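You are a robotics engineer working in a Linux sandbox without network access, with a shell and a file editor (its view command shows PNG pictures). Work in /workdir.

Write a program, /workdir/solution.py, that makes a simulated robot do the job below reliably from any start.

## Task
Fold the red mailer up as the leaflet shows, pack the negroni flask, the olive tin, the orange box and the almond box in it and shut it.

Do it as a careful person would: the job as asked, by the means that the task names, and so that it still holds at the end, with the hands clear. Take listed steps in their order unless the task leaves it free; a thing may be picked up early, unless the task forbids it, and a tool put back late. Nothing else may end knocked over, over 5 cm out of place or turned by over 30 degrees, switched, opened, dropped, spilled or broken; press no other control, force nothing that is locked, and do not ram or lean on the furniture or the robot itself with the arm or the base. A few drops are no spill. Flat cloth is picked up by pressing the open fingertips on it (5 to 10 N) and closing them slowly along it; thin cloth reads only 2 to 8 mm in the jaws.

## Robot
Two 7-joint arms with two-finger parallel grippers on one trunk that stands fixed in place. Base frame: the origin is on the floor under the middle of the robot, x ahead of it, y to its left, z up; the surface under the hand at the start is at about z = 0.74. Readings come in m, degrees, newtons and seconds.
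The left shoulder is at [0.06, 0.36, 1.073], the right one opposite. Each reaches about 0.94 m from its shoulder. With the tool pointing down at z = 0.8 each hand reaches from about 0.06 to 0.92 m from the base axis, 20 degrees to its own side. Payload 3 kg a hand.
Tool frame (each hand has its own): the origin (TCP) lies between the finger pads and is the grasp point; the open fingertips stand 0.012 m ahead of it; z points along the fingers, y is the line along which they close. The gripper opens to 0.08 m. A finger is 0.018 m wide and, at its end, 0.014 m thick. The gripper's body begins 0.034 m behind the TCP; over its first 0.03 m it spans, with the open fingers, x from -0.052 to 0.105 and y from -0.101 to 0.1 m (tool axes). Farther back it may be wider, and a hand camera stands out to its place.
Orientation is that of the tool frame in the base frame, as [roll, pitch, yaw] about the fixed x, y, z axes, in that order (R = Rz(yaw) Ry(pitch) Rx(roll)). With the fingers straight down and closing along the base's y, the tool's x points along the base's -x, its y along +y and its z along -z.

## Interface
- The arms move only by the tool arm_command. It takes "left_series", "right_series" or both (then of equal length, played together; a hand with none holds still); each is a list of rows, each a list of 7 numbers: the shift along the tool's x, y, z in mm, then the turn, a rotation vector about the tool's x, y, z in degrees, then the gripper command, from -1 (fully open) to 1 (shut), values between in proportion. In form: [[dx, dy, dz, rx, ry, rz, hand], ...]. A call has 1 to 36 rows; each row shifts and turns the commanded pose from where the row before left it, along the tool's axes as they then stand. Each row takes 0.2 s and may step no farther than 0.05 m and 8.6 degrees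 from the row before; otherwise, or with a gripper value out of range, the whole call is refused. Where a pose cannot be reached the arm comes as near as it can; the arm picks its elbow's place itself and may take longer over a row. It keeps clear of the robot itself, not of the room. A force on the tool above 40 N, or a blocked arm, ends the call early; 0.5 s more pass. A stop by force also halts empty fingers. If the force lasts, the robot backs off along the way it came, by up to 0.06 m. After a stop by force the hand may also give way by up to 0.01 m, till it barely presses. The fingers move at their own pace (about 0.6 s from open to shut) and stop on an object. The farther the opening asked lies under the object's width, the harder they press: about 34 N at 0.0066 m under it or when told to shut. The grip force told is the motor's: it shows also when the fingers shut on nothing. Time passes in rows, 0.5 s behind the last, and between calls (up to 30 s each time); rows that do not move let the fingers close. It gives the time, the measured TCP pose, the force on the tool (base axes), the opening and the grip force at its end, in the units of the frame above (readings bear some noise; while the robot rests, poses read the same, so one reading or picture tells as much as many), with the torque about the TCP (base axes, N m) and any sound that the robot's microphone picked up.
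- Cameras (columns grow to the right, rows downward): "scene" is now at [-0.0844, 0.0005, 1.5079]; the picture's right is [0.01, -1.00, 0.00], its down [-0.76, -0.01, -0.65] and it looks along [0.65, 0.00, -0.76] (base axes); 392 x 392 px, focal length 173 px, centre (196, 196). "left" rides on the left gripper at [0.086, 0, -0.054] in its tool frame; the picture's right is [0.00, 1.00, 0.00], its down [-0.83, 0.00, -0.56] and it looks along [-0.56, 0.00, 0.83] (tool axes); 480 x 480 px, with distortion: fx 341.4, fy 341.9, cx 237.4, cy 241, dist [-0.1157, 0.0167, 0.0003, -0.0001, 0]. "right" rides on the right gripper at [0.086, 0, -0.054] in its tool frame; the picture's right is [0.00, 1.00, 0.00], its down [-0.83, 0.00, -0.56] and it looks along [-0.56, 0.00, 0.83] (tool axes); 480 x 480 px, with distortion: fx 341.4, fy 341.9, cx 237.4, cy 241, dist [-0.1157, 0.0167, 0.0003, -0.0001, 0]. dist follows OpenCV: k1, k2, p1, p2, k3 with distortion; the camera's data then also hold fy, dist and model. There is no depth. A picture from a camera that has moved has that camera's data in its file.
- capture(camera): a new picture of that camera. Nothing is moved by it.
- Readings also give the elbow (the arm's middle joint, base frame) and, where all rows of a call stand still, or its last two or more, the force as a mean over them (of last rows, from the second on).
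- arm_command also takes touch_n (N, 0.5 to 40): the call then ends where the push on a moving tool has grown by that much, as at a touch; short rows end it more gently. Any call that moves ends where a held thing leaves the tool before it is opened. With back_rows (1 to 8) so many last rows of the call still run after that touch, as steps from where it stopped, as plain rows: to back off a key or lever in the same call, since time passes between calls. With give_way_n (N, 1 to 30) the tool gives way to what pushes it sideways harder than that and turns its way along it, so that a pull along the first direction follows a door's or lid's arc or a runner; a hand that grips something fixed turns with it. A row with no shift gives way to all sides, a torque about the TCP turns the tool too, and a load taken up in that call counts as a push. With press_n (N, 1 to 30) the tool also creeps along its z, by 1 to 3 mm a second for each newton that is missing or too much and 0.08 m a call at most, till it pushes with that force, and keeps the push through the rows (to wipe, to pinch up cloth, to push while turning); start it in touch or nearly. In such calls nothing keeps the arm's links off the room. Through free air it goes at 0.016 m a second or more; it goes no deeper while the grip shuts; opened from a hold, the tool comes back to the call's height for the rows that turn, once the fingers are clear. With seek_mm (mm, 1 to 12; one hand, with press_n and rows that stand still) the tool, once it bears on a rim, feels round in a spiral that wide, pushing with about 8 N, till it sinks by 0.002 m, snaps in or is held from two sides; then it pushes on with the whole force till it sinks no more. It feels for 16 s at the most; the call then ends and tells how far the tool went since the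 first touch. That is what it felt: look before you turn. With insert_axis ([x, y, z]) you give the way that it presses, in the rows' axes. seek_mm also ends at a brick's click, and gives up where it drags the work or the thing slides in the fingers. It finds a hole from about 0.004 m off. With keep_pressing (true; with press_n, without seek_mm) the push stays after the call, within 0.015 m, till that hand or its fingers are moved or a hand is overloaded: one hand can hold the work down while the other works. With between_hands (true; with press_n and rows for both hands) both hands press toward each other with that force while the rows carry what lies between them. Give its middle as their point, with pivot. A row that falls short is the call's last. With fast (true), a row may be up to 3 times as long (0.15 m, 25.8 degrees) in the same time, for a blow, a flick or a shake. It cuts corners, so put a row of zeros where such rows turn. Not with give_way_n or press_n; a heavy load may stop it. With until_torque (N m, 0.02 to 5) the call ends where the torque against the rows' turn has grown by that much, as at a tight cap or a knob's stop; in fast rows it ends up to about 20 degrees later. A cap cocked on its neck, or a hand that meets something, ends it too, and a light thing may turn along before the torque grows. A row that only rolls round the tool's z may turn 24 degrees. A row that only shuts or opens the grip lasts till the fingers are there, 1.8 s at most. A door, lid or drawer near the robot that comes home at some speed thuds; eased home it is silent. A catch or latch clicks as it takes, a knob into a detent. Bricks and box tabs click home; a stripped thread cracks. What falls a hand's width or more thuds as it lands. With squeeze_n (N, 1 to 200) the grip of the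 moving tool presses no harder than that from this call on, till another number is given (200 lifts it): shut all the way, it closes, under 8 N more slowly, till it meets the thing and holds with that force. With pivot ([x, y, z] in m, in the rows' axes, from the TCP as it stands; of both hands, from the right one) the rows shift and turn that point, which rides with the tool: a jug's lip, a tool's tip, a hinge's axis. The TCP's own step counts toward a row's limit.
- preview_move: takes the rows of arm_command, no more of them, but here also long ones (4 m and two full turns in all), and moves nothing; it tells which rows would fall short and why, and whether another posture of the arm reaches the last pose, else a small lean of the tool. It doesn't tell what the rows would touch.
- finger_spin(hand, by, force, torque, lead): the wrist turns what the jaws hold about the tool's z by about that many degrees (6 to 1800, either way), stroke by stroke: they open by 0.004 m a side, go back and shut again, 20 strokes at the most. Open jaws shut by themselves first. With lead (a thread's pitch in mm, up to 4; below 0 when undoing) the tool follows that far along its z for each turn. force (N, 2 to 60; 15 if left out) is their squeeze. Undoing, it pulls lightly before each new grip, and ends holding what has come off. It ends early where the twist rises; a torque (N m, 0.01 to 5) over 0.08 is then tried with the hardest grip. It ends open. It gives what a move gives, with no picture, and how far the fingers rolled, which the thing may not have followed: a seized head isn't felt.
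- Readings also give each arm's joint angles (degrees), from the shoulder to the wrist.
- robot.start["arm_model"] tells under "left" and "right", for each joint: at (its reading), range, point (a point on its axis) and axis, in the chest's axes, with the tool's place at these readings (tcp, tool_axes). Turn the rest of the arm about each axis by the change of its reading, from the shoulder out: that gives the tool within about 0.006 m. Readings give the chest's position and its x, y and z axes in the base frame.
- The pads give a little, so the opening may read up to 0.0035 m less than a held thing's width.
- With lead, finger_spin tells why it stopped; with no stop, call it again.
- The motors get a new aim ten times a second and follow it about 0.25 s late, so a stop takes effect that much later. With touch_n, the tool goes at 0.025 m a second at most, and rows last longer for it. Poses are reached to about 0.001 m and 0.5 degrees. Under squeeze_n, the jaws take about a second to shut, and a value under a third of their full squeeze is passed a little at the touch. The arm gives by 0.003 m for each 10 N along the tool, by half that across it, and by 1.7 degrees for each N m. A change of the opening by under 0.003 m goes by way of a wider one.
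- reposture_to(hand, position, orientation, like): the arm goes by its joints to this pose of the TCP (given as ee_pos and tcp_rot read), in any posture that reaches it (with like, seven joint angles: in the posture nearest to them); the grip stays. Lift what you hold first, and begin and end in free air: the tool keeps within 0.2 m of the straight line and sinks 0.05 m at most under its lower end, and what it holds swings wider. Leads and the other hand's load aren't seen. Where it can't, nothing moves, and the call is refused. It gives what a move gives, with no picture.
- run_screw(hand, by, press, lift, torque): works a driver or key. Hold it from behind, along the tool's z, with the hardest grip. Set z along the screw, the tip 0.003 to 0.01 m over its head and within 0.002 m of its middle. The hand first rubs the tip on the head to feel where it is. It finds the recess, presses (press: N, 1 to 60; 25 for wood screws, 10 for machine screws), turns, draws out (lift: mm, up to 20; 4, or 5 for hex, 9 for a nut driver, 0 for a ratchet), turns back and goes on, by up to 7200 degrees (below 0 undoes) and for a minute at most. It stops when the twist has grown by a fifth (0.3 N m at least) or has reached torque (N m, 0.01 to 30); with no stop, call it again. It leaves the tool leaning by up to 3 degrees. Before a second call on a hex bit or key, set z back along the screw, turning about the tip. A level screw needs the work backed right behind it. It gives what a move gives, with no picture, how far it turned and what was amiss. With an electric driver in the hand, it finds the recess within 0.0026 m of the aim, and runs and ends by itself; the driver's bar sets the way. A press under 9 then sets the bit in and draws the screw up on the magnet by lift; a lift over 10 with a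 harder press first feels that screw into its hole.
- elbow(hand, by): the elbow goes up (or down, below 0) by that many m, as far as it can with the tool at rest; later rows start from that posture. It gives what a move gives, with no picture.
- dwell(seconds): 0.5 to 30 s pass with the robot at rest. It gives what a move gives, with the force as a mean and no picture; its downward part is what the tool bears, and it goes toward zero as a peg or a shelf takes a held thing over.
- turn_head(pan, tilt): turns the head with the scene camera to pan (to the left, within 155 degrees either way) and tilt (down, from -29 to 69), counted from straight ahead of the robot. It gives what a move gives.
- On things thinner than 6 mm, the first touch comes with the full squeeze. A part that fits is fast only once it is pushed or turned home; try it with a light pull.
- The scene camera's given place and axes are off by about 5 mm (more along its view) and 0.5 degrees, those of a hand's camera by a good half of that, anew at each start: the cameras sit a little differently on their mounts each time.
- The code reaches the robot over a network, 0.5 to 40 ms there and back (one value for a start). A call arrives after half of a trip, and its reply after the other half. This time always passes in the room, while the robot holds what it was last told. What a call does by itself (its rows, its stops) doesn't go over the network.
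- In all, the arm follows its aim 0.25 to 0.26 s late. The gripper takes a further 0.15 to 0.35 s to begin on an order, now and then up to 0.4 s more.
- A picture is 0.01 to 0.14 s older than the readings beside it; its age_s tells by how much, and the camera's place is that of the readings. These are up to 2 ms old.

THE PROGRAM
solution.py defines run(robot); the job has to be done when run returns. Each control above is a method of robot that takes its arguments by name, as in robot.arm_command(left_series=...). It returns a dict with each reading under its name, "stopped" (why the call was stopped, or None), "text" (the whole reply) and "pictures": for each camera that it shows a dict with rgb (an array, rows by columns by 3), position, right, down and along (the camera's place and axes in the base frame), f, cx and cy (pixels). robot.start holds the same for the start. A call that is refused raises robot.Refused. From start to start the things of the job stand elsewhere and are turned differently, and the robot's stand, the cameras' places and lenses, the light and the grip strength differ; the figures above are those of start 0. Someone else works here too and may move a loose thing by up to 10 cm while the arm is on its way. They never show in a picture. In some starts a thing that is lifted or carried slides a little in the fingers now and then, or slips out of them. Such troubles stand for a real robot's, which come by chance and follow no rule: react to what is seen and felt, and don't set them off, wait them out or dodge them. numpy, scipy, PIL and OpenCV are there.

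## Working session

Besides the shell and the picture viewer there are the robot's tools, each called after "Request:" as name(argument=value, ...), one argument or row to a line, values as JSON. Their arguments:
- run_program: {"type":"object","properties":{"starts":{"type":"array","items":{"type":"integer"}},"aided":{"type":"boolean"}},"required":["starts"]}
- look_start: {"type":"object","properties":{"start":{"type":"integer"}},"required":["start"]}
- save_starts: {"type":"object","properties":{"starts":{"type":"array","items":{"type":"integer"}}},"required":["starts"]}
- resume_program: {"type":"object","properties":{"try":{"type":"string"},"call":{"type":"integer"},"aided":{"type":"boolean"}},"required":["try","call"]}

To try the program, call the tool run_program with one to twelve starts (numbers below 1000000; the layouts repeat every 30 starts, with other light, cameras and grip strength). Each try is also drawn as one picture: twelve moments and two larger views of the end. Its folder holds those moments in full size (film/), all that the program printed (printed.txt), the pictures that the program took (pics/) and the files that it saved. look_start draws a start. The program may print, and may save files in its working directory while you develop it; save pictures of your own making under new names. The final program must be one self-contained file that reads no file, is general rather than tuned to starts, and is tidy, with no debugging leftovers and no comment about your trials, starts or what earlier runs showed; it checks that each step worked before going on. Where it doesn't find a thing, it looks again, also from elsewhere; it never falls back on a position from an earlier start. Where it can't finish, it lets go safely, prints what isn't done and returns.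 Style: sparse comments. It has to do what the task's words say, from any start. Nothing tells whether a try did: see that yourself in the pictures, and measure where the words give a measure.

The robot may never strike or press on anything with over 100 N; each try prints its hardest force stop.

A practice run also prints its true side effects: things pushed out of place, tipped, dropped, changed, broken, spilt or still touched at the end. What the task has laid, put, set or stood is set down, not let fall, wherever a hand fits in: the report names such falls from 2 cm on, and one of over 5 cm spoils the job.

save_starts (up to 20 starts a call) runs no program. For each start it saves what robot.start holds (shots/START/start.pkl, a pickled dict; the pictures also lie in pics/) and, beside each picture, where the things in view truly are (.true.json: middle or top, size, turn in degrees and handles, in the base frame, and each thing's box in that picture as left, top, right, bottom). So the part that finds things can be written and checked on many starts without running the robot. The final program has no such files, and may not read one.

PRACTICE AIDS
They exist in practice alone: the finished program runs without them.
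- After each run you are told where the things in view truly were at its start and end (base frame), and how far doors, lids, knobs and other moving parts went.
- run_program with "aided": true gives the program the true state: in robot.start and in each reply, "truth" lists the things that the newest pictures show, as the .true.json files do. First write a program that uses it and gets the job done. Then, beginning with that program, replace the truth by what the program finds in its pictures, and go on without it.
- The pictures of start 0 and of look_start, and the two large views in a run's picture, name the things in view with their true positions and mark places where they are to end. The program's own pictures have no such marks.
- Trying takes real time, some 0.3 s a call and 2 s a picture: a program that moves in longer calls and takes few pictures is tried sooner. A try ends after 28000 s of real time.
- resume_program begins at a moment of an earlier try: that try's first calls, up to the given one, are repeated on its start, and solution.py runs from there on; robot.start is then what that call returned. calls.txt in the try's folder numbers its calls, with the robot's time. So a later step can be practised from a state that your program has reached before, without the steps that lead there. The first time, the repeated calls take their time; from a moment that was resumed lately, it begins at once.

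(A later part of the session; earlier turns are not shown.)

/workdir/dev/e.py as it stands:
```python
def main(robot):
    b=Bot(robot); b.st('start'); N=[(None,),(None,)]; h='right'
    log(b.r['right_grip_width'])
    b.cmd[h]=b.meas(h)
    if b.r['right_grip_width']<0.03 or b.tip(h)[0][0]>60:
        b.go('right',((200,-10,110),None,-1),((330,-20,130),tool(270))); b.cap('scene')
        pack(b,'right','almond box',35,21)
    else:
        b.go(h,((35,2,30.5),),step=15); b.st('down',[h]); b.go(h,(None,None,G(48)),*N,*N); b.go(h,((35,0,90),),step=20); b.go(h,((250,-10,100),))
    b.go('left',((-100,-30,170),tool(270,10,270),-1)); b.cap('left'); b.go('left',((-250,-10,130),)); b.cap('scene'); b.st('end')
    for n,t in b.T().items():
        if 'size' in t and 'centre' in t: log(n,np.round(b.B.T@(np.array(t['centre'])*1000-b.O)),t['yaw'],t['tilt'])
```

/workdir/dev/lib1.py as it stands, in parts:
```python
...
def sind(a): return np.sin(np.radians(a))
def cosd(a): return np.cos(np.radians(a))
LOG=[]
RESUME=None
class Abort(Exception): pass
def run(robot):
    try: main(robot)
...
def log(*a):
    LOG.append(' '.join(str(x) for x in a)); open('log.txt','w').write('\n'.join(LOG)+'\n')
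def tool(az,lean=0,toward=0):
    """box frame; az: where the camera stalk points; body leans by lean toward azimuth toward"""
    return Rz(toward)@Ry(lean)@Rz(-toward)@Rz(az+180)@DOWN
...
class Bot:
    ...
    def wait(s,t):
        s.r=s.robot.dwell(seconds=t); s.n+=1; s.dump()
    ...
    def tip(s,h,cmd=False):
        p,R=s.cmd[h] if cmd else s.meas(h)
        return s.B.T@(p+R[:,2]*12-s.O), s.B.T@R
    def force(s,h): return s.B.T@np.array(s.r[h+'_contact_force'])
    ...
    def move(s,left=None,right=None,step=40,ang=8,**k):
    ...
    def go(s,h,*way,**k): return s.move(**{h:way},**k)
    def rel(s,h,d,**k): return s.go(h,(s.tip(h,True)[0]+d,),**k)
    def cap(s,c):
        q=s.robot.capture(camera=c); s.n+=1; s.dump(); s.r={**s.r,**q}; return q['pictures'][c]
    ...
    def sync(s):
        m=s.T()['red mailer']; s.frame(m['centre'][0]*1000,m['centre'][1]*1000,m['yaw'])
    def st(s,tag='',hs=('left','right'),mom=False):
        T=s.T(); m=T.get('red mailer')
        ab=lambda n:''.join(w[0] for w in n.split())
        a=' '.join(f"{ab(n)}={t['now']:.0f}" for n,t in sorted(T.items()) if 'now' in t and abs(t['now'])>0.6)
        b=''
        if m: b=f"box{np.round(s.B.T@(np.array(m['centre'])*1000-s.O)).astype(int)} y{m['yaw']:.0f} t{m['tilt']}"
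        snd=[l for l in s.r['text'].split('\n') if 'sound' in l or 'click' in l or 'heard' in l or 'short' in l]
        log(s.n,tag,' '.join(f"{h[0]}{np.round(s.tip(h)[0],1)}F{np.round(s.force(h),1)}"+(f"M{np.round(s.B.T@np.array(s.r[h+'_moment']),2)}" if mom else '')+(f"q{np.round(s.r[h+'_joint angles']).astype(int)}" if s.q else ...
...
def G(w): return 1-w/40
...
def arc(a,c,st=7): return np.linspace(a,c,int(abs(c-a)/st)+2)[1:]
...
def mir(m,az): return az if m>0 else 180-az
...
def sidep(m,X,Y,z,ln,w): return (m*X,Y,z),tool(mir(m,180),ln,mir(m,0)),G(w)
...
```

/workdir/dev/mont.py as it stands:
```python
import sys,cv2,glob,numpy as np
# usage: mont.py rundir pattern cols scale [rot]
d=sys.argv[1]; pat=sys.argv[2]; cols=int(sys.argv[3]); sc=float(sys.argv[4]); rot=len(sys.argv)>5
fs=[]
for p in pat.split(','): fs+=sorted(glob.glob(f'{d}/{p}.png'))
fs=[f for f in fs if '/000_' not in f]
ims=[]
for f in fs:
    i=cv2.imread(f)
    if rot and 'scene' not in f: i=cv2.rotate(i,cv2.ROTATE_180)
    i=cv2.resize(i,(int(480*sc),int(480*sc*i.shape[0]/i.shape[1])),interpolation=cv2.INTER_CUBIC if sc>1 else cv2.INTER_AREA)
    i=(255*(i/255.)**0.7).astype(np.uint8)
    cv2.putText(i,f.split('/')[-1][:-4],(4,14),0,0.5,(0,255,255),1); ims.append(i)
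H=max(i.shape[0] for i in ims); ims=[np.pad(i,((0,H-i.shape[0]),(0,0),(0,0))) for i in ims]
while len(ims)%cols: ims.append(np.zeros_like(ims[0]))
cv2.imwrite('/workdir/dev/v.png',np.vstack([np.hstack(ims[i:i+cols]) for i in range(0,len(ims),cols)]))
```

```bash
cd /workdir; cat >> dev/lib1.py <<'E'
N2=[(None,),(None,)]
def holdA(b,h,F=20):
    m=1 if h=='right' else -1; R=tool(270,25,270); z=41+9*sind(25)
    b.go(h,((m*200,-70,130),R,1),((m*34,-45,110),),((m*34,-15,z+8),)); b.go(h,((m*34,-15,z-F/3),),step=2); b.st('holdA',[h])
def leaveA(b,h):
    m=1 if h=='right' else -1
    b.go(h,((m*34,-15,55),),step=5); b.go(h,((m*34,-45,110),),((m*200,-70,130),))
def wingfold(b,m):
    h='right' if m>0 else 'left'; S=lambda X,Y,w: sidep(m,X,Y,122,70,w)
    b.go(h,S(220,30,0),S(180,82,0),S(129,82,0)); b.st('behind',[h])
    b.go(h,S(128,70,0),S(123,53,0),S(109,39,0),step=5); b.st('60',[h])
    b.go(h,S(109,53,28),S(107,66,56),step=5); b.st('opened',[h])
    b.go(h,S(97,59,56),S(56,56,56),step=5); b.st('138',[h])
    b.go(h,S(56,56,30),*N2,(None,None,1),*N2,*N2,*N2); b.st('flat',[h]); log(b.r[h+'_grip_width']); b.cap(h)
    b.go(h,S(56,56,70),*N2,S(130,56,70),S(220,30,70)); b.st('out',[h])
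def tuckfold(b,m=1):
    h,o=('right','left') if m>0 else ('left','right'); S=lambda X,w,z=130: sidep(-m,X,57.5,z,75,w); V=lambda Y,z,w: ((-45*m,Y,z),tool(mir(m,0)),G(w))
    b.move(**{o:[S(220,40),S(110,40)],h:[((200*m,0,250),tool(mir(m,0)),1),V(82,250,0),V(82,214,0)]}); b.go(o,S(110,12),(None,None,1),*N2,S(110,0,128)); b.st('held')
    b.go(h,V(70,213,0),V(53,208,0),V(39,194,0),step=5); b.st('60')
    b.go(h,V(53,194,28),V(66,192,56),step=5); b.st('opened')
    b.go(h,V(59,182,56),V(56,141,56),step=5); b.st('138')
    b.go(h,V(56,141,30),*N2,(None,None,1),*N2,*N2,*N2); b.st('flat'); log(b.r[h+'_grip_width']); b.cap(h)
    b.go(h,V(56,141,70),*N2,V(56,215,70),((200*m,-20,215),)); b.st('out')
    b.go(o,S(110,40),*N2,S(220,40))
E
dev/mk 058 257 <<'E'
def main(robot):
    b=Bot(robot); b.q=True; b.cap('scene'); tuckfold(b); b.cap('scene'); b.st('tuck')
    holdA(b,'left'); wingfold(b,1); leaveA(b,'left'); b.cap('scene'); b.st('right wing')
    holdA(b,'right'); wingfold(b,-1); leaveA(b,'right'); b.cap('scene'); b.st('left wing')
E
python3 - <<'E'
import re
s=open('/workdir/dev/lib1.py').read()
s=s.replace("if 'now' in t and abs(t['now'])>0.6)","if 'now' in t and abs(t['now'])>0.6 and not (LID and ab(n) not in ('l','tf','llw','rlw')))")
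s=s.replace("RESUME=None\n","RESUME=None\nLID=True\n",1)
open('/workdir/dev/lib1.py','w').write(s)
E
cp dev/e.py /tmp/e.py; dev/mk 058 257 < /tmp/e.py
```

```text
(no output)
```

Request:
resume_program(
  try="058_start11",
  call=257,
  aided=true,
)

```text
start 11: the program ran to its end; ended at 506 s after 35 calls; force stops 0; side effects: none; picture: runs/059_start11/film.png
truly, at the start (base frame, m): red mailer middle [0.482, -0.016, 0.741], turned -97.0 degrees; negroni flask middle [0.531, 0.361, 0.749], turned -60.0 degrees; red mailer inside top [0.486, -0.017, 0.743], turned -97.0 degrees; olive tin middle [0.663, 0.245, 0.749], turned -61.0 degrees; orange box middle [0.517, -0.364, 0.749], turned -146.0 degrees; almond box middle [0.693, -0.383, 0.75], turned -96.0 degrees; red mailer right back ear middle [0.554, -0.147, 0.741], turned to 0.0 degrees (shut 90.0, open 0.0); red mailer right lid wing middle [0.645, -0.145, 0.741], turned to 0.0 degrees (shut 90.0, open 0.0); red mailer left inner wall middle [0.505, 0.175, 0.741], turned to 0.0 degrees (shut 90.0, open 0.0); red mailer left wall top middle [0.501, 0.143, 0.741], turned to 0.0 degrees (shut 90.0, open 0.0); red mailer right inner wall middle [0.459, -0.208, 0.741], turned to 0.0 degrees (shut 90.0, open 0.0); red mailer right wall top middle [0.463, -0.176, 0.741], turned to 0.0 degrees (shut 90.0, open 0.0); red mailer left back ear middle [0.583, 0.093, 0.741], turned to 0.0 degrees (shut 90.0, open 0.0); red mailer right outer wall middle [0.467, -0.144, 0.741], turned to -0.0 degrees (shut 90.0, open 0.0); red mailer left outer wall middle [0.497, 0.111, 0.741], turned to -0.0 degrees (shut 90.0, open 0.0); red mailer left lid wing middle [0.67, 0.07, 0.741],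 turned to 0.0 degrees (shut 90.0, open 0.0)
truly, at the end (base frame, m): red mailer middle [0.609, -0.001, 0.741], turned -90.0 degrees; red mailer inside top [0.613, -0.001, 0.743], turned -90.0 degrees; olive tin middle [0.614, 0.03, 0.771], turned 2.0 degrees; almond box middle [0.621, -0.037, 0.771], turned -178.0 degrees; red mailer right wall top middle [0.609, -0.097, 0.801], turned to 86.3 degrees (shut 90.0, open 0.0); red mailer left lid wing middle [0.651, 0.084, 0.86], turned to 94.4 degrees (shut 90.0, open 0.0); red mailer right front ear middle [0.576, -0.096, 0.77], turned to 89.5 degrees (shut 90.0, open 0.0); red mailer left wall top middle [0.61, 0.094, 0.8], turned to 90.6 degrees (shut 90.0, open 0.0); red mailer right lid wing middle [0.65, -0.087, 0.86], turned to 94.0 degrees (shut 90.0, open 0.0); red mailer right outer wall middle [0.609, -0.1, 0.771], turned to 89.5 degrees (shut 90.0, open 0.0); red mailer left back ear middle [0.643, 0.094, 0.771], turned to 89.5 degrees (shut 90.0, open 0.0); red mailer right inner wall middle [0.609, -0.093, 0.772], turned to 93.0 degrees (shut 90.0, open 0.0); red mailer left outer wall middle [0.61, 0.097, 0.771], turned to 89.5 degrees (shut 90.0, open 0.0); red mailer left inner wall middle [0.61, 0.09, 0.771], turned to 88.7 degrees (shut 90.0, open 0.0); red mailer front wall middle [0.55, -0.001, 0.771], turned to 89.4 degrees (shut 90.0, open 0.0); red mailer tuck flap middle [0.648, -0.002, 0.914], turned to 95.3 degrees (shut 90.0, open 0.0)
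truly, parts that move: red mailer right back ear turns from 90 (shut) to 0 (open) degrees: 0 at the start, 0 to 89.5 on the way, 89.5 at the end; red mailer right lid wing turns from 90 (shut) to 0 (open) degrees: 0 at the start, 0 to 172 on the way, 94 at the end; red mailer left inner wall turns from 90 (shut) to 0 (open) degrees: 0 at the start, 0 to 88.7 on the way, 88.7 at the end; red mailer left wall top turns from 90 (shut) to 0 (open) degrees: 0 at the start, 0 to 90.8 on the way, 90.6 at the end; red mailer right inner wall turns from 90 (shut) to 0 (open) degrees: 0 at the start, 0 to 93 on the way, 93 at the end; red mailer right wall top turns from 90 (shut) to 0 (open) degrees: 0 at the start, 0 to 86.6 on the way, 86.3 at the end; red mailer left back ear turns from 90 (shut) to 0 (open) degrees: 0 at the start, 0 to 89.5 on the way, 89.5 at the end; red mailer right outer wall turns from 90 (shut) to 0 (open) degrees: -0 at the start, -0 to 89.5 on the way, 89.5 at the end
```

```bash
cd /workdir; dev/lg; python3 dev/mont.py $(ls -d runs/* | tail -1) 'pics/*left,pics/*right' 3 1 r
```

```text
22:07:44
260 held l[-111.6 57.4 131.]F[0. -1.1 5.8]q[18 42 -15 103 92 83 37] r[-48.7 81.6 216.2]F[0.3 -0.2 0.3]q[25 44 12 68 -9 68 -52] box[1 -1 2] y-90 t0 l=1 rlw=2
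261 60 l[-111.2 56.6 130.9]F[-0.2 -2.2 4.5]q[18 42 -15 103 92 83 37] r[-48.9 39.4 200.4]F[-2.1 1.6 6.7]q[25 37 12 83 -9 60 -50] box[-3 -7 2] y-94 t0 llw=2 l=2 rlw=2 tf=48
262 opened l[-109.3 57.1 130.9]F[2.7 0.5 4.1]q[18 42 -15 103 92 83 37] r[-48.4 66.8 197.6]F[-0.3 -0.2 7.]q[25 43 12 74 -9 65 -52] box[-7 -14 2] y-99 t0 llw=8 l=2 rlw=1 tf=52
263 138 l[-111.1 58. 130.8]F[-0.3 2.6 4.4]q[18 42 -15 103 92 82 37] r[-48.6 55.7 142.3]F[0.4 -3.1 1.4]q[25 45 12 79 -10 58 -51] box[3 2 2] y-89 t0 llw=-1 l=1 rlw=1 tf=137
264 flat l[-111.5 57.6 130.8]F[-0.9 1.2 3.6]q[18 42 -15 103 92 83 37] r[-48.3 56.1 141.9]F[0.3 -2.6 0.4]q[25 45 12 79 -10 58 -50] box[1 -1 2] y-91 t0 l=1 rlw=1 tf=172
0.0066
266 out l[-111.3 57.7 130.8]F[-1.1 0.8 4.8]q[18 42 -15 103 92 83 37] r[199.9 -18.8 216.8]F[-1.2 0.5 0.3]q[7 8 10 125 -2 47 -71] box[1 -1 1] y-90 t0 l=1 rlw=1 tf=95
268 tuck l[-218.7 56.6 129.9]F[1.3 0.5 -0.3]q[11 44 -20 102 86 91 36] r[199.4 -18.6 216.5]F[-0.2 -0.6 -0.2]q[7 8 10 124 -2 47 -71] box[1 -1 1] y-90 t0 l=1 rlw=1 tf=95
270 holdA l[-34. -14.8 44.7]F[-3.1 -0.8 15.1]q[73 45 -34 119 49 6 2] box[1 -1 1] y-90 t0 l=1 rlw=1 tf=95
271 behind r[127.4 83.3 122.]F[-0.1 -0. 0.3]q[-3 43 10 100 77 66 41] box[1 -1 1] y-90 t0 l=1 rlw=1 tf=95
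272 60 r[108.4 40.6 122.7]F[3. 0.4 -0.1]q[-3 38 12 109 80 63 37] box[1 -1 1] y-90 t0 l=7 rlw=53 tf=95
273 opened r[104.9 67.3 123.3]F[3. -0.7 0.6]q[-2 41 11 103 79 64 40] box[1 -1 1] y-91 t0 l=3 rlw=66 tf=95
274 138 r[53. 57. 123.1]F[1.2 -0.9 -0.2]q[1 41 14 103 82 59 40] box[1 -1 1] y-91 t0 l=-2 rlw=145 tf=95
275 flat r[53.1 57.2 123.4]F[0.2 0.4 0.3]q[1 41 14 103 81 60 40] box[1 -1 1] y-91 t0 l=1 rlw=172 tf=95
0.007
277 out r[217.5 30.1 122.5]F[0.7 0.3 -0.3]q[-10 35 6 112 74 72 35] box[1 -1 1] y-91 t0 rlw=94 tf=95
280 right wing l[-195.9 -70.5 128.2]F[0.1 0.3 -0.2]q[71 17 -42 147 42 -2 -11] r[217.6 30.3 122.3]F[-0.3 -0.3 -0.4]q[-10 35 6 112 74 72 35] box[1 -1 1] y-91 t0 rlw=94 tf=95
282 holdA r[30.7 -14.1 44.5]F[1.3 -2.5 9.6]q[67 42 -30 121 24 3 25] box[1 -1 1] y-91 t0 rlw=94 tf=95
283 behind l[-129.7 82.5 120.1]F[0. -0.1 0.3]q[17 45 -15 97 88 80 41] box[1 -1 1] y-91 t0 rlw=94 tf=95
284 60 l[-110.8 40. 120.]F[-2.8 0.2 -0.2]q[19 39 -14 107 89 77 37] box[1 -1 1] y-91 t0 llw=48 l=7 rlw=94 tf=95
285 opened l[-108.5 65.5 120.9]F[-3.5 -1. 1.]q[18 43 -14 101 88 78 40] box[1 -3 1] y-89 t0 llw=53 l=3 rlw=94 tf=95
286 138 l[-57.3 56.3 120.6]F[-2. -0.6 0.1]q[23 42 -13 101 92 74 40] box[2 -2 1] y-90 t0 llw=139 l=-2 rlw=94 tf=95
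287 flat l[-56. 56.8 121.4]F[0.9 1.1 1.7]q[23 42 -13 101 92 74 40] box[2 -2 1] y-90 t0 llw=172 l=2 rlw=94 tf=95
0.0061
289 out l[-220. 30.9 119.7]F[0.1 -0.4 0.8]q[12 39 -19 108 83 85 34] box[2 -2 1] y-90 t0 rlw=94 tf=95
292 left wing l[-220.5 31. 119.4]F[-0.1 -0. -0.5]q[12 39 -19 108 82 85 34] r[197.4 -69.2 130.2]F[-0.7 0.2 0.2]q[71 15 -46 151 15 -4 14] box[2 -2 1] y-90 t0 llw=94 rlw=94 tf=95
```

```bash
cd /workdir; cat >> dev/lib1.py <<'E'
def shut(b,h='right',lam=12,X=0):
    m=1 if h=='right' else -1; R=tool(mir(m,0),lam,270); u=np.array([0,-sind(lam),cosd(lam)]); f=np.array([0,-cosd(lam),-sind(lam)]); I=np.interp
    H=np.array([X,59,60.2]); rad=lambda a: np.array([0,-sind(a),cosd(a)]); nor=lambda a: np.array([0,cosd(a),sind(a)])
    A=lambda a,d=None: (H+(115.8-(I(a,[15,30,40],[3,1,0]) if d is None else d))*rad(a)+1.5*nor(a)-46*u+14*f,R,-1)
    B=lambda a,g: (H+63*rad(a)+1.5*nor(a)+g/2*f,R,G(g))
    p=A(0)[0]
    b.go(h,((200*m,-40,220),R,-1),(p+65*u,),A(0,-4)); b.go(h,A(0),step=2); b.st('palm',[h])
    b.go(h,*[A(a) for a in arc(0,20,3)]); b.st(20,[h])
    b.go(h,*[A(a) for a in arc(20,40,3)]); b.st(40,[h])
    b.go(h,*[B(a,80) for a in arc(42,57,3)]); b.st(57,[h])
    b.go(h,*[B(57,g) for g in (72,64,58,53)],*N2); b.st('tucked',[h]); b.cap(h)
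    b.go(h,*[B(a,53) for a in arc(57,72,2)]); b.st(72,[h])
    b.go(h,*[B(72,g) for g in (60,70,80)],*N2); b.st('opened',[h])
    b.go(h,*[B(a,80) for a in arc(72,90,2)]); b.st(90,[h])
    b.go(h,*[B(a,80) for a in arc(90,94,1)],*N2); b.st(94,[h])
    b.rel(h,[0,0,70],step=15); b.cap(h); b.st('up',[h])
E
dev/mk 059 292 <<'E'
def main(robot):
    b=Bot(robot); b.q=True; b.cap('scene'); b.sync(); shut(b); b.go('right',((250,-30,150),)); b.wait(10); b.cap('scene'); b.st('end')
E
```

```text
(no output)
```

Request:
resume_program(
  try="059_start11",
  call=292,
  aided=true,
)

```text
start 11: the program ran to its end; ended at 541 s after 17 calls; force stops 0; side effects: none; picture: runs/060_start11/film.png
truly, at the start (base frame, m): red mailer middle [0.482, -0.016, 0.741], turned -97.0 degrees; negroni flask middle [0.531, 0.361, 0.749], turned -60.0 degrees; red mailer inside top [0.486, -0.017, 0.743], turned -97.0 degrees; olive tin middle [0.663, 0.245, 0.749], turned -61.0 degrees; orange box middle [0.517, -0.364, 0.749], turned -146.0 degrees; almond box middle [0.693, -0.383, 0.75], turned -96.0 degrees; red mailer right back ear middle [0.554, -0.147, 0.741], turned to 0.0 degrees (shut 90.0, open 0.0); red mailer right lid wing middle [0.645, -0.145, 0.741], turned to 0.0 degrees (shut 90.0, open 0.0); red mailer left inner wall middle [0.505, 0.175, 0.741], turned to 0.0 degrees (shut 90.0, open 0.0); red mailer left wall top middle [0.501, 0.143, 0.741], turned to 0.0 degrees (shut 90.0, open 0.0); red mailer right inner wall middle [0.459, -0.208, 0.741], turned to 0.0 degrees (shut 90.0, open 0.0); red mailer right wall top middle [0.463, -0.176, 0.741], turned to 0.0 degrees (shut 90.0, open 0.0); red mailer left back ear middle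 [0.583, 0.093, 0.741], turned to 0.0 degrees (shut 90.0, open 0.0); red mailer right outer wall middle [0.467, -0.144, 0.741], turned to -0.0 degrees (shut 90.0, open 0.0); red mailer left outer wall middle [0.497, 0.111, 0.741], turned to -0.0 degrees (shut 90.0, open 0.0); red mailer left lid wing middle [0.67, 0.07, 0.741], turned to 0.0 degrees (shut 90.0, open 0.0)
truly, at the end (base frame, m): red mailer middle [0.595, 0.0, 0.741], turned -90.0 degrees; negroni flask middle [0.603, 0.031, 0.752], turned 3.0 degrees; red mailer inside top [0.599, 0.0, 0.743], turned -90.0 degrees; olive tin middle [0.603, 0.032, 0.771], turned 2.0 degrees; orange box middle [0.605, -0.034, 0.752], turned -179.0 degrees; almond box middle [0.609, -0.037, 0.771], turned -178.0 degrees; red mailer left wall top middle [0.595, 0.095, 0.8], turned to 90.5 degrees (shut 90.0, open 0.0); red mailer left lid wing middle [0.595, 0.085, 0.824], turned to 94.3 degrees (shut 90.0, open 0.0); red mailer left outer wall middle [0.595, 0.098, 0.771], turned to 89.5 degrees (shut 90.0, open 0.0); red mailer left inner wall middle [0.595, 0.091, 0.771], turned to 88.8 degrees (shut 90.0, open 0.0); red mailer right lid wing middle [0.594, -0.086, 0.824], turned to 93.9 degrees (shut 90.0, open 0.0); red mailer right wall top middle [0.594, -0.096, 0.801], turned to 86.0 degrees (shut 90.0, open 0.0); red mailer left front ear middle [0.563, 0.095, 0.769], turned to 89.5 degrees (shut 90.0, open 0.0); red mailer right outer wall middle [0.594, -0.099, 0.771], turned to 89.6 degrees (shut 90.0, open 0.0); red mailer lid middle [0.61, 0.0, 0.839], turned to 46.3 degrees (shut 90.0, open 0.0); red mailer back wall middle [0.653, -0.001, 0.771], turned to 91.3 degrees (shut 90.0, open 0.0)
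truly, parts that move: red mailer right back ear turns from 90 (shut) to 0 (open) degrees: 0 at the start, 0 to 0 on the way, 0 at the end; red mailer right lid wing turns from 90 (shut) to 0 (open) degrees: 0 at the start, 0 to 172 on the way, 93.9 at the end; red mailer left inner wall turns from 90 (shut) to 0 (open) degrees: 0 at the start, 0 to 88.8 on the way, 88.8 at the end; red mailer left wall top turns from 90 (shut) to 0 (open) degrees: 0 at the start, 0 to 90.8 on the way, 90.5 at the end; red mailer right inner wall turns from 90 (shut) to 0 (open) degrees: 0 at the start, 0 to 93.3 on the way, 93.3 at the end; red mailer right wall top turns from 90 (shut) to 0 (open) degrees: 0 at the start, 0 to 86 on the way, 86 at the end; red mailer left back ear turns from 90 (shut) to 0 (open) degrees: 0 at the start, 0 to 0 on the way, 0 at the end; red mailer right outer wall turns from 90 (shut) to 0 (open) degrees: -0 at the start, -0 to 89.6 on the way, 89.6 at the end
```

```bash
cd /workdir; dev/lg; python3 dev/mont.py $(ls -d runs/* | tail -1) 'pics/*right,pics/*scene' 4 0.9
```

```text
22:13:57
295 palm r[-2.4 58.1 128.1]F[-0.9 -0.6 3.]q[59 41 -31 99 22 36 -70] box[0 0 1] y-90 t0 llw=94 rlw=94 tf=104
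296 20 r[-2.3 19.4 122.1]F[0.4 0.6 1.5]q[64 37 -33 107 22 32 -69] box[0 0 1] y-90 t0 llw=94 l=7 rlw=94 tf=97
297 40 r[-3.9 -16. 110.8]F[1.7 -1.5 15.4]q[68 34 -33 115 21 26 -66] box[0 -4 1] y-90 t0 llw=94 l=27 rlw=94 tf=97
298 57 r[-3. -29.7 89.7]F[0.2 1.5 3.1]q[68 35 -31 116 22 25 -67] box[0 -4 1] y-90 t0 llw=94 l=50 rlw=94 tf=95
299 tucked r[-2.9 -17.7 93.]F[0.2 -2.4 3.1]q[66 36 -30 114 22 27 -68] box[0 -8 1] y-90 t0 llw=94 l=48 rlw=94 tf=125
301 72 r[-3.2 -25.2 79.4]F[-1.1 -0.8 4.9]q[67 37 -31 115 24 25 -69] box[0 -8 1] y-90 t0 llw=94 l=64 rlw=94 tf=123
302 opened r[-3. -38.4 74.9]F[0.5 0.2 3.6]q[68 36 -31 117 24 23 -68] box[-1 -15 1] y-90 t0 llw=94 l=62 rlw=94 tf=97
303 90 r[-3.6 -41.6 58.6]F[1.6 -1.7 9.1]q[68 38 -29 117 25 21 -68] box[-1 -14 1] y-90 t0 llw=94 l=82 rlw=94 tf=78
304 94 r[-3.7 -41.7 57.6]F[0.7 -1.5 16.]q[68 38 -29 118 25 20 -68] box[-1 -14 1] y-90 t0 llw=94 l=82 rlw=94 tf=76
306 up r[-1.5 -42.1 119.9]F[0.4 1.2 0.]q[72 31 -36 119 21 28 -66] box[-1 -14 1] y-90 t0 llw=94 l=46 rlw=94 tf=92
309 end l[-221.9 36.8 119.9]F[0.2 0.1 0.5]q[12 39 -19 108 82 85 34] r[247. -29.4 149.6]F[-0.4 -0.2 0.3]q[57 13 -43 139 16 20 -88] box[-1 -14 1] y-90 t0 llw=94 l=46 rlw=94 tf=92
```

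View /workdir/dev/v.png

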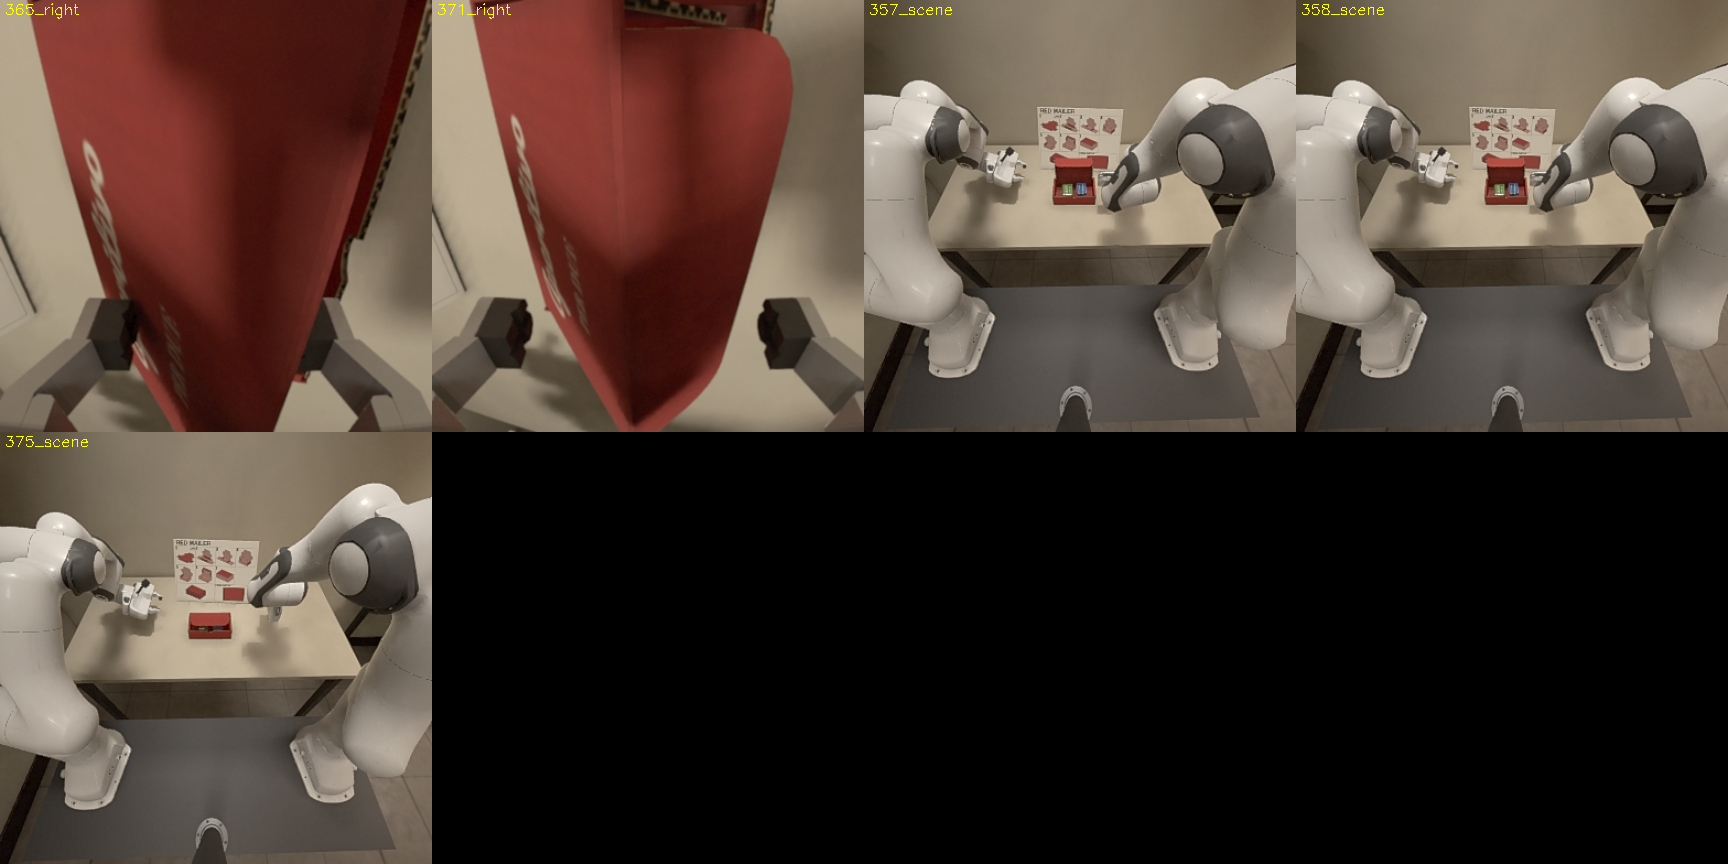

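```bash
cd /workdir; cat >> dev/lib1.py <<'E'
def shut(b,h='right',lam=10,X=0,gap=50):
    m=1 if h=='right' else -1; R=tool(mir(m,0),lam,270); u=np.array([0,-sind(lam),cosd(lam)]); f=np.array([0,-cosd(lam),-sind(lam)]); I=np.interp
    H=np.array([X,59,60.2]); rad=lambda a: np.array([0,-sind(a),cosd(a)]); nor=lambda a: np.array([0,cosd(a),sind(a)])
    A=lambda a,d=None: (H+(115.8-(I(a,[12,25,38],[5,2,-1]) if d is None else d))*rad(a)+1.5*nor(a)-46*u+14*f,R,-1)
    B=lambda a,g: (H+63*rad(a)+1.5*nor(a)+g/2*f,R,G(g))
    p=A(0)[0]
    b.go(h,((200*m,-40,220),R,-1),(p+65*u,),A(0,-4)); b.go(h,A(0),step=2); b.st('palm',[h])
    b.go(h,*[A(a) for a in arc(0,20,3)]); b.st(20,[h])
    b.go(h,*[A(a) for a in arc(20,38,3)]); b.st(38,[h])
    b.go(h,*[B(a,80) for a in arc(40,54,3)]); b.st(54,[h])
    b.go(h,*[B(54,g) for g in np.linspace(80,gap,7)[1:] for _ in range(3)],*N2); b.st('tucked',[h])
    b.go(h,*[B(a,gap) for a in arc(54,66,2)]); b.st(66,[h])
    b.go(h,*[B(a,gap) for a in arc(66,79,2)]); b.st(79,[h])
    b.go(h,(None,None,-1),*N2); b.st('opened',[h]); b.cap(h)
    b.rel(h,[0,0,-12],step=2); b.st('down',[h])
    for k in range(3): b.rel(h,[0,0,-2.5],step=1.5); b.st('down',[h])
    b.rel(h,[0,0,70],step=8); b.cap(h); b.st('up',[h])
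E
dev/mk 059 292 <<'E'
def main(robot):
    b=Bot(robot); b.cap('scene'); b.sync(); shut(b); b.go('right',((250,-30,150),)); b.wait(10); b.cap('scene'); b.st('end')
E
```

```text
(no output)
```

Request:
resume_program(
  try="059_start11",
  call=292,
  aided=true,
)

```text
start 11: the program ran to its end; ended at 531 s after 14 calls; force stops 0; side effects: parcel front is still touched; parcel lid is still touched; picture: runs/061_start11/film.png
truly, at the start (base frame, m): red mailer middle [0.482, -0.016, 0.741], turned -97.0 degrees; negroni flask middle [0.531, 0.361, 0.749], turned -60.0 degrees; red mailer inside top [0.486, -0.017, 0.743], turned -97.0 degrees; olive tin middle [0.663, 0.245, 0.749], turned -61.0 degrees; orange box middle [0.517, -0.364, 0.749], turned -146.0 degrees; almond box middle [0.693, -0.383, 0.75], turned -96.0 degrees; red mailer right back ear middle [0.554, -0.147, 0.741], turned to 0.0 degrees (shut 90.0, open 0.0); red mailer right lid wing middle [0.645, -0.145, 0.741], turned to 0.0 degrees (shut 90.0, open 0.0); red mailer left inner wall middle [0.505, 0.175, 0.741], turned to 0.0 degrees (shut 90.0, open 0.0); red mailer left wall top middle [0.501, 0.143, 0.741], turned to 0.0 degrees (shut 90.0, open 0.0); red mailer right inner wall middle [0.459, -0.208, 0.741], turned to 0.0 degrees (shut 90.0, open 0.0); red mailer right wall top middle [0.463, -0.176, 0.741], turned to 0.0 degrees (shut 90.0, open 0.0); red mailer left back ear middle [0.583, 0.093, 0.741], turned to 0.0 degrees (shut 90.0, open 0.0); red mailer right outer wall middle [0.467, -0.144, 0.741], turned to -0.0 degrees (shut 90.0, open 0.0); red mailer left outer wall middle [0.497, 0.111, 0.741], turned to -0.0 degrees (shut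 90.0, open 0.0); red mailer left lid wing middle [0.67, 0.07, 0.741], turned to 0.0 degrees (shut 90.0, open 0.0)
truly, at the end (base frame, m): red mailer middle [0.603, -0.001, 0.741], turned -90.0 degrees; negroni flask middle [0.607, 0.03, 0.752], turned 3.0 degrees; olive tin middle [0.607, 0.032, 0.771], turned 2.0 degrees; orange box middle [0.611, -0.034, 0.752], turned -179.0 degrees; almond box middle [0.615, -0.037, 0.771], turned -178.0 degrees; red mailer lid middle [0.609, -0.001, 0.826], turned to 62.2 degrees (shut 90.0, open 0.0); red mailer tuck flap middle [0.553, -0.001, 0.826], turned to 104.8 degrees (shut 90.0, open 0.0); red mailer front wall middle [0.544, -0.001, 0.771], turned to 90.5 degrees (shut 90.0, open 0.0); red mailer left lid wing middle [0.598, 0.084, 0.807], turned to 94.3 degrees (shut 90.0, open 0.0); red mailer right lid wing middle [0.598, -0.086, 0.807], turned to 94.0 degrees (shut 90.0, open 0.0); red mailer back wall middle [0.661, -0.001, 0.771], turned to 91.2 degrees (shut 90.0, open 0.0); red mailer left wall top middle [0.603, 0.094, 0.8], turned to 90.6 degrees (shut 90.0, open 0.0); red mailer left inner wall middle [0.603, 0.09, 0.771], turned to 88.7 degrees (shut 90.0, open 0.0); red mailer right wall top middle [0.602, -0.096, 0.801], turned to 86.2 degrees (shut 90.0, open 0.0); red mailer left outer wall middle [0.603, 0.098, 0.771], turned to 89.5 degrees (shut 90.0, open 0.0); red mailer right inner wall middle [0.602, -0.092, 0.772], turned to 93.1 degrees (shut 90.0, open 0.0)
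truly, parts that move: red mailer right back ear turns from 90 (shut) to 0 (open) degrees: 0 at the start, 0 to 0 on the way, 0 at the end; red mailer right lid wing turns from 90 (shut) to 0 (open) degrees: 0 at the start, 0 to 94 on the way, 94 at the end; red mailer left inner wall turns from 90 (shut) to 0 (open) degrees: 0 at the start, 0 to 88.7 on the way, 88.7 at the end; red mailer left wall top turns from 90 (shut) to 0 (open) degrees: 0 at the start, 0 to 90.6 on the way, 90.6 at the end; red mailer right inner wall turns from 90 (shut) to 0 (open) degrees: 0 at the start, 0 to 93.1 on the way, 93.1 at the end; red mailer right wall top turns from 90 (shut) to 0 (open) degrees: 0 at the start, 0 to 86.3 on the way, 86.2 at the end; red mailer left back ear turns from 90 (shut) to 0 (open) degrees: 0 at the start, 0 to 0 on the way, 0 at the end; red mailer right outer wall turns from 90 (shut) to 0 (open) degrees: -0 at the start, -0 to 89.5 on the way, 89.5 at the end
```

```bash
cd /workdir; dev/lg; python3 dev/mont.py $(ls -d runs/* | tail -1) 'pics/*right' 4 0.9
```

```text
22:17:27
295 palm r[-3.1 56.1 128.2]F[-0.8 -0.3 4.9] box[0 0 1] y-90 t0 llw=94 l=1 rlw=94 tf=102
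296 20 r[-3. 18.5 123.1]F[0.8 -0.1 5.] box[0 0 1] y-90 t0 llw=94 l=15 rlw=94 tf=102
297 38 r[-3. -15.5 108.1]F[0.1 0.6 3.4] box[0 0 1] y-90 t0 llw=94 l=32 rlw=94 tf=96
298 54 r[-3. -28.6 94.2]F[0.3 1.8 2.9] box[0 -4 1] y-90 t0 llw=94 l=46 rlw=94 tf=95
299 tucked r[-2.4 -15.2 96.6]F[-0. -1.8 3.1] box[1 -8 1] y-90 t0 llw=94 l=45 rlw=94 tf=128
300 66 r[-3.1 -20.5 86.3]F[0.6 -1.6 5.9] box[0 -8 1] y-90 t0 llw=94 l=57 rlw=94 tf=127
301 79 r[-3.4 -25.4 75.4]F[2.4 -4.8 12.5] box[0 -8 2] y-90 t0 llw=94 l=69 rlw=94 tf=133
302 opened r[-3.6 -27.2 77.3]F[-0.5 -1.2 1.5] box[0 -7 1] y-90 t0 llw=94 l=58 rlw=94 tf=102
304 down r[-3.8 -23.7 71.5]F[3.2 -5.2 27.] box[0 -6 1] y-90 t0 llw=94 l=62 rlw=94 tf=104
FAR right 17.11974794303917 clock: 531.2
right joints allow a turn about the tool's z of: [210.0, -190.0]
aborted
```

```bash
cd /workdir; cat >> dev/lib1.py <<'E'
def shut(b,m=1,dy=0):
    h,o=('right','left') if m>0 else ('left','right'); R=tool(mir(m,0),15,mir(m,0)); I=np.interp
    def A(a,d=None):
        r=115.8-(I(a,[15,32],[2.5,0]) if d is None else d)
        return (30*m,59-r*sind(a)+I(a,[60,90],[0,8])+dy,60.2+r*cosd(a)+1.5*sind(a)+9*sind(15)),R,1
    S=lambda X,Y,z: sidep(-m,X,Y+dy,z,62,0)
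    b.move(**{h:[((200*m,-30,220),R,1),A(0,-35),A(0,-4)],o:[S(200,-95,100)]}); b.go(h,A(0),step=2); b.st('corner',[h])
    b.go(h,*[A(a) for a in arc(0,30,3)]); b.st(30,[h])
    b.go(h,*[A(a) for a in arc(30,57,3)]); b.st(57,[h])
    b.go(o,S(64,-95,86),S(64,-84,86)); b.go(o,S(64,-65,86),step=4); b.st('pushed')
    T=arc(57,72,1.5); b.move(**{h:[A(a) for a in T],o:[S(64,I(a,[57,72],[-65,-71]),I(a,[57,66],[86,75])) for a in T]}); b.st(72)
    b.go(o,S(64,-90,78),S(200,-95,100)); b.st('left off',[h])
    b.go(h,*[A(a) for a in arc(72,88,2)]); b.st(88,[h])
    for a in (90,91.5,93): b.go(h,A(a),*N2,step=1.5); b.st(a,[h])
    b.rel(h,[0,0,15],step=3); b.st('up',[h]); b.rel(h,[0,0,60]); b.cap(h); b.st('up',[h])
E
dev/mk 059 292 <<'E'
def main(robot):
    b=Bot(robot); b.cap('scene'); b.sync(); shut(b); b.go('right',((250,-30,150),)); b.wait(20); b.cap('scene'); b.st('end')
E
```

```text
(no output)
```

Request:
resume_program(
  try="059_start11",
  call=292,
  aided=true,
)

```text
start 11: the program ran to its end; ended at 557 s after 19 calls; force stops 0; side effects: none; picture: runs/062_start11/film.png
truly, at the start (base frame, m): red mailer middle [0.482, -0.016, 0.741], turned -97.0 degrees; negroni flask middle [0.531, 0.361, 0.749], turned -60.0 degrees; red mailer inside top [0.486, -0.017, 0.743], turned -97.0 degrees; olive tin middle [0.663, 0.245, 0.749], turned -61.0 degrees; orange box middle [0.517, -0.364, 0.749], turned -146.0 degrees; almond box middle [0.693, -0.383, 0.75], turned -96.0 degrees; red mailer right back ear middle [0.554, -0.147, 0.741], turned to 0.0 degrees (shut 90.0, open 0.0); red mailer right lid wing middle [0.645, -0.145, 0.741], turned to 0.0 degrees (shut 90.0, open 0.0); red mailer left inner wall middle [0.505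, 0.175, 0.741], turned to 0.0 degrees (shut 90.0, open 0.0); red mailer left wall top middle [0.501, 0.143, 0.741], turned to 0.0 degrees (shut 90.0, open 0.0); red mailer right inner wall middle [0.459, -0.208, 0.741], turned to 0.0 degrees (shut 90.0, open 0.0); red mailer right wall top middle [0.463, -0.176, 0.741], turned to 0.0 degrees (shut 90.0, open 0.0); red mailer left back ear middle [0.583, 0.093, 0.741], turned to 0.0 degrees (shut 90.0, open 0.0); red mailer right outer wall middle [0.467, -0.144, 0.741], turned to -0.0 degrees (shut 90.0, open 0.0); red mailer left outer wall middle [0.497, 0.111, 0.741], turned to -0.0 degrees (shut 90.0, open 0.0); red mailer left lid wing middle [0.67, 0.07, 0.741], turned to 0.0 degrees (shut 90.0, open 0.0)
truly, at the end (base frame, m): red mailer middle [0.623, -0.003, 0.741], turned -89.0 degrees; negroni flask middle [0.628, 0.028, 0.752], turned 4.0 degrees; red mailer inside top [0.627, -0.003, 0.743], turned -89.0 degrees; olive tin middle [0.628, 0.03, 0.771], turned 3.0 degrees; orange box middle [0.631, -0.037, 0.752], turned -177.0 degrees; almond box middle [0.636, -0.039, 0.771], turned -176.0 degrees; red mailer left wall top middle [0.622, 0.092, 0.8], turned to 90.6 degrees (shut 90.0, open 0.0); red mailer left lid wing middle [0.62, 0.082, 0.818], turned to 94.3 degrees (shut 90.0, open 0.0); red mailer left outer wall middle [0.622, 0.096, 0.771], turned to 89.5 degrees (shut 90.0, open 0.0); red mailer left inner wall middle [0.622, 0.088, 0.771], turned to 88.7 degrees (shut 90.0, open 0.0); red mailer right lid wing middle [0.622, -0.089, 0.818], turned to 94.0 degrees (shut 90.0, open 0.0); red mailer right wall top middle [0.625, -0.098, 0.801], turned to 86.2 degrees (shut 90.0, open 0.0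); red mailer right front ear middle [0.593, -0.099, 0.769], turned to 89.5 degrees (shut 90.0, open 0.0); red mailer right outer wall middle [0.625, -0.102, 0.771], turned to 89.5 degrees (shut 90.0, open 0.0); red mailer right inner wall middle [0.625, -0.094, 0.772], turned to 93.1 degrees (shut 90.0, open 0.0); red mailer tuck flap middle [0.569, -0.004, 0.852], turned to 75.5 degrees (shut 90.0, open 0.0)
truly, parts that move: red mailer right back ear turns from 90 (shut) to 0 (open) degrees: 0 at the start, 0 to 0 on the way, 0 at the end; red mailer right lid wing turns from 90 (shut) to 0 (open) degrees: 0 at the start, 0 to 94 on the way, 94 at the end; red mailer left inner wall turns from 90 (shut) to 0 (open) degrees: 0 at the start, 0 to 88.7 on the way, 88.7 at the end; red mailer left wall top turns from 90 (shut) to 0 (open) degrees: 0 at the start, 0 to 90.6 on the way, 90.6 at the end; red mailer right inner wall turns from 90 (shut) to 0 (open) degrees: 0 at the start, 0 to 93.1 on the way, 93.1 at the end; red mailer right wall top turns from 90 (shut) to 0 (open) degrees: 0 at the start, 0 to 86.3 on the way, 86.2 at the end; red mailer left back ear turns from 90 (shut) to 0 (open) degrees: 0 at the start, 0 to 0 on the way, 0 at the end; red mailer right outer wall turns from 90 (shut) to 0 (open) degrees: -0 at the start, -0 to 89.6 on the way, 89.5 at the end
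```

```bash
cd /workdir; dev/lg; python3 dev/mont.py $(ls -d runs/* | tail -1) 'pics/*right' 4 0.9
```

```text
22:21:30
295 corner r[27.4 60.7 178.8]F[0.3 -0.7 2.7] box[0 0 1] y-90 t0 llw=94 rlw=94 tf=95
296 30 r[27.3 2.5 166.6]F[-1.8 -0.2 5.] box[1 0 1] y-90 t0 llw=94 l=24 rlw=94 tf=95
297 57 r[27.3 -37.3 128.9]F[0.4 -0.4 2.5] box[1 5 1] y-89 t0 llw=94 l=54 rlw=94 tf=95
299 pushed l[-64.3 -65.2 85.3]F[1.5 -0.9 -0.7] r[27.2 -36.9 128.4]F[0. 0.8 1.7] box[2 7 1] y-90 t0 llw=94 l=54 rlw=94 tf=99
300 72 l[-62.6 -70.2 74.]F[-0.3 0.2 -0.8] r[27.5 -46.5 101.2]F[0.1 -0.8 2.] box[3 11 1] y-90 t0 llw=94 l=70 rlw=94 tf=91
301 left off r[27.4 -46.4 101.3]F[0.2 -0.6 2.2] box[2 11 1] y-90 t0 llw=94 l=70 rlw=94 tf=91
302 88 r[27.5 -48.9 71.6]F[0.9 -2.2 6.7] box[3 13 1] y-89 t0 llw=94 l=85 rlw=94 tf=58
303 90 r[27.4 -47.6 69.7]F[1.6 -1.2 9.3] box[2 14 1] y-89 t0 llw=94 l=85 rlw=94 tf=54
304 91.5 r[27. -47. 67.8]F[1. -3.9 14.4] box[2 14 1] y-89 t0 llw=94 l=86 rlw=94 tf=52
305 93 r[27. -47. 67.4]F[2.7 -4.3 17.4] box[2 14 1] y-89 t0 llw=94 l=86 rlw=94 tf=49
306 up r[27.2 -48.3 74.1]F[0.2 -0.4 1.6] box[2 14 1] y-89 t0 llw=94 l=84 rlw=94 tf=71
308 up r[26.3 -49.1 134.]F[-0.1 -0.3 0.] box[2 14 1] y-89 t0 llw=94 l=52 rlw=94 tf=76
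311 end l[-199.1 -95.6 98.7]F[0.1 -0.2 0.6] r[245.3 -28.2 148.8]F[0. 0.4 0.3] box[2 14 1] y-89 t0 llw=94 rlw=94 tf=76
```

```bash
cd /workdir; cat >> dev/lib1.py <<'E'
def bear(b,h,F,d=(0,0,-1),most=12):
    d=np.array(d,float); gone=0
    while gone<most:
        f=-b.force(h)@d
        if f>F-1: break
        s=float(np.clip((F-f)/3.2,0.5,2)); b.go(h,(b.tip(h,True)[0]+s*d,),(None,)); gone+=s
    return gone
def shut(b,m=1,dy=0):
    h,o=('right','left') if m>0 else ('left','right'); R=tool(mir(m,0),15,mir(m,0)); I=np.interp
    def A(a,d=0): return np.array([30*m,59-(115.8-d)*sind(a)+dy,60.2+(115.8-d)*cosd(a)+1.5*sind(a)+9*sind(15)])
    S=lambda X,Y,z: sidep(-m,X,Y+dy,z,62,0)
    b.move(**{h:[((200*m,-30,220),R,1),(A(0,-35),),(A(0,-4),),*N2],o:[S(200,-95,100)]}); e=A(0,-4)-b.tip(h)[0]; log('err',e)
    b.go(h,(A(0)+e,),step=2); bear(b,h,8); d=(A(0)+e-b.tip(h,True)[0])[2]; log('d',d); b.st('corner',[h])
    P=lambda a: (A(a,I(a,[20,40],[d,d-2.5]))+e,)
    b.go(h,*[P(a) for a in arc(0,20,3)]); b.st(20,[h])
    b.go(h,*[P(a) for a in arc(20,40,3)]); b.st(40,[h])
    b.go(h,*[P(a) for a in arc(40,57,3)]); b.st(57,[h])
    b.go(o,S(64,-95,86),S(64,-84,86)); b.go(o,S(64,-60,86),step=4); b.st('pushed')
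    T=arc(57,71,1.5); b.move(**{h:[P(a) for a in T],o:[S(64,I(a,[57,64],[-60,-62]),I(a,[57,66],[86,75])) for a in T]}); b.st(71)
    b.go(o,S(64,-90,78),S(200,-95,100)); b.st('left off',[h])
    b.go(h,*[P(a) for a in arc(71,88,2)]); b.st(88,[h])
    for a in (90,91.5,93): b.go(h,P(a),*N2,step=1.5); b.st(a,[h])
    b.rel(h,[0,0,15],step=3); b.st('up',[h]); b.rel(h,[0,0,60]); b.cap(h); b.st('up',[h])
E
dev/mk 059 292 <<'E'
def main(robot):
    b=Bot(robot); b.cap('scene'); b.sync(); shut(b); b.go('right',((250,-30,150),)); b.wait(20); b.cap('scene'); b.st('end')
E
```

```text
(no output)
```

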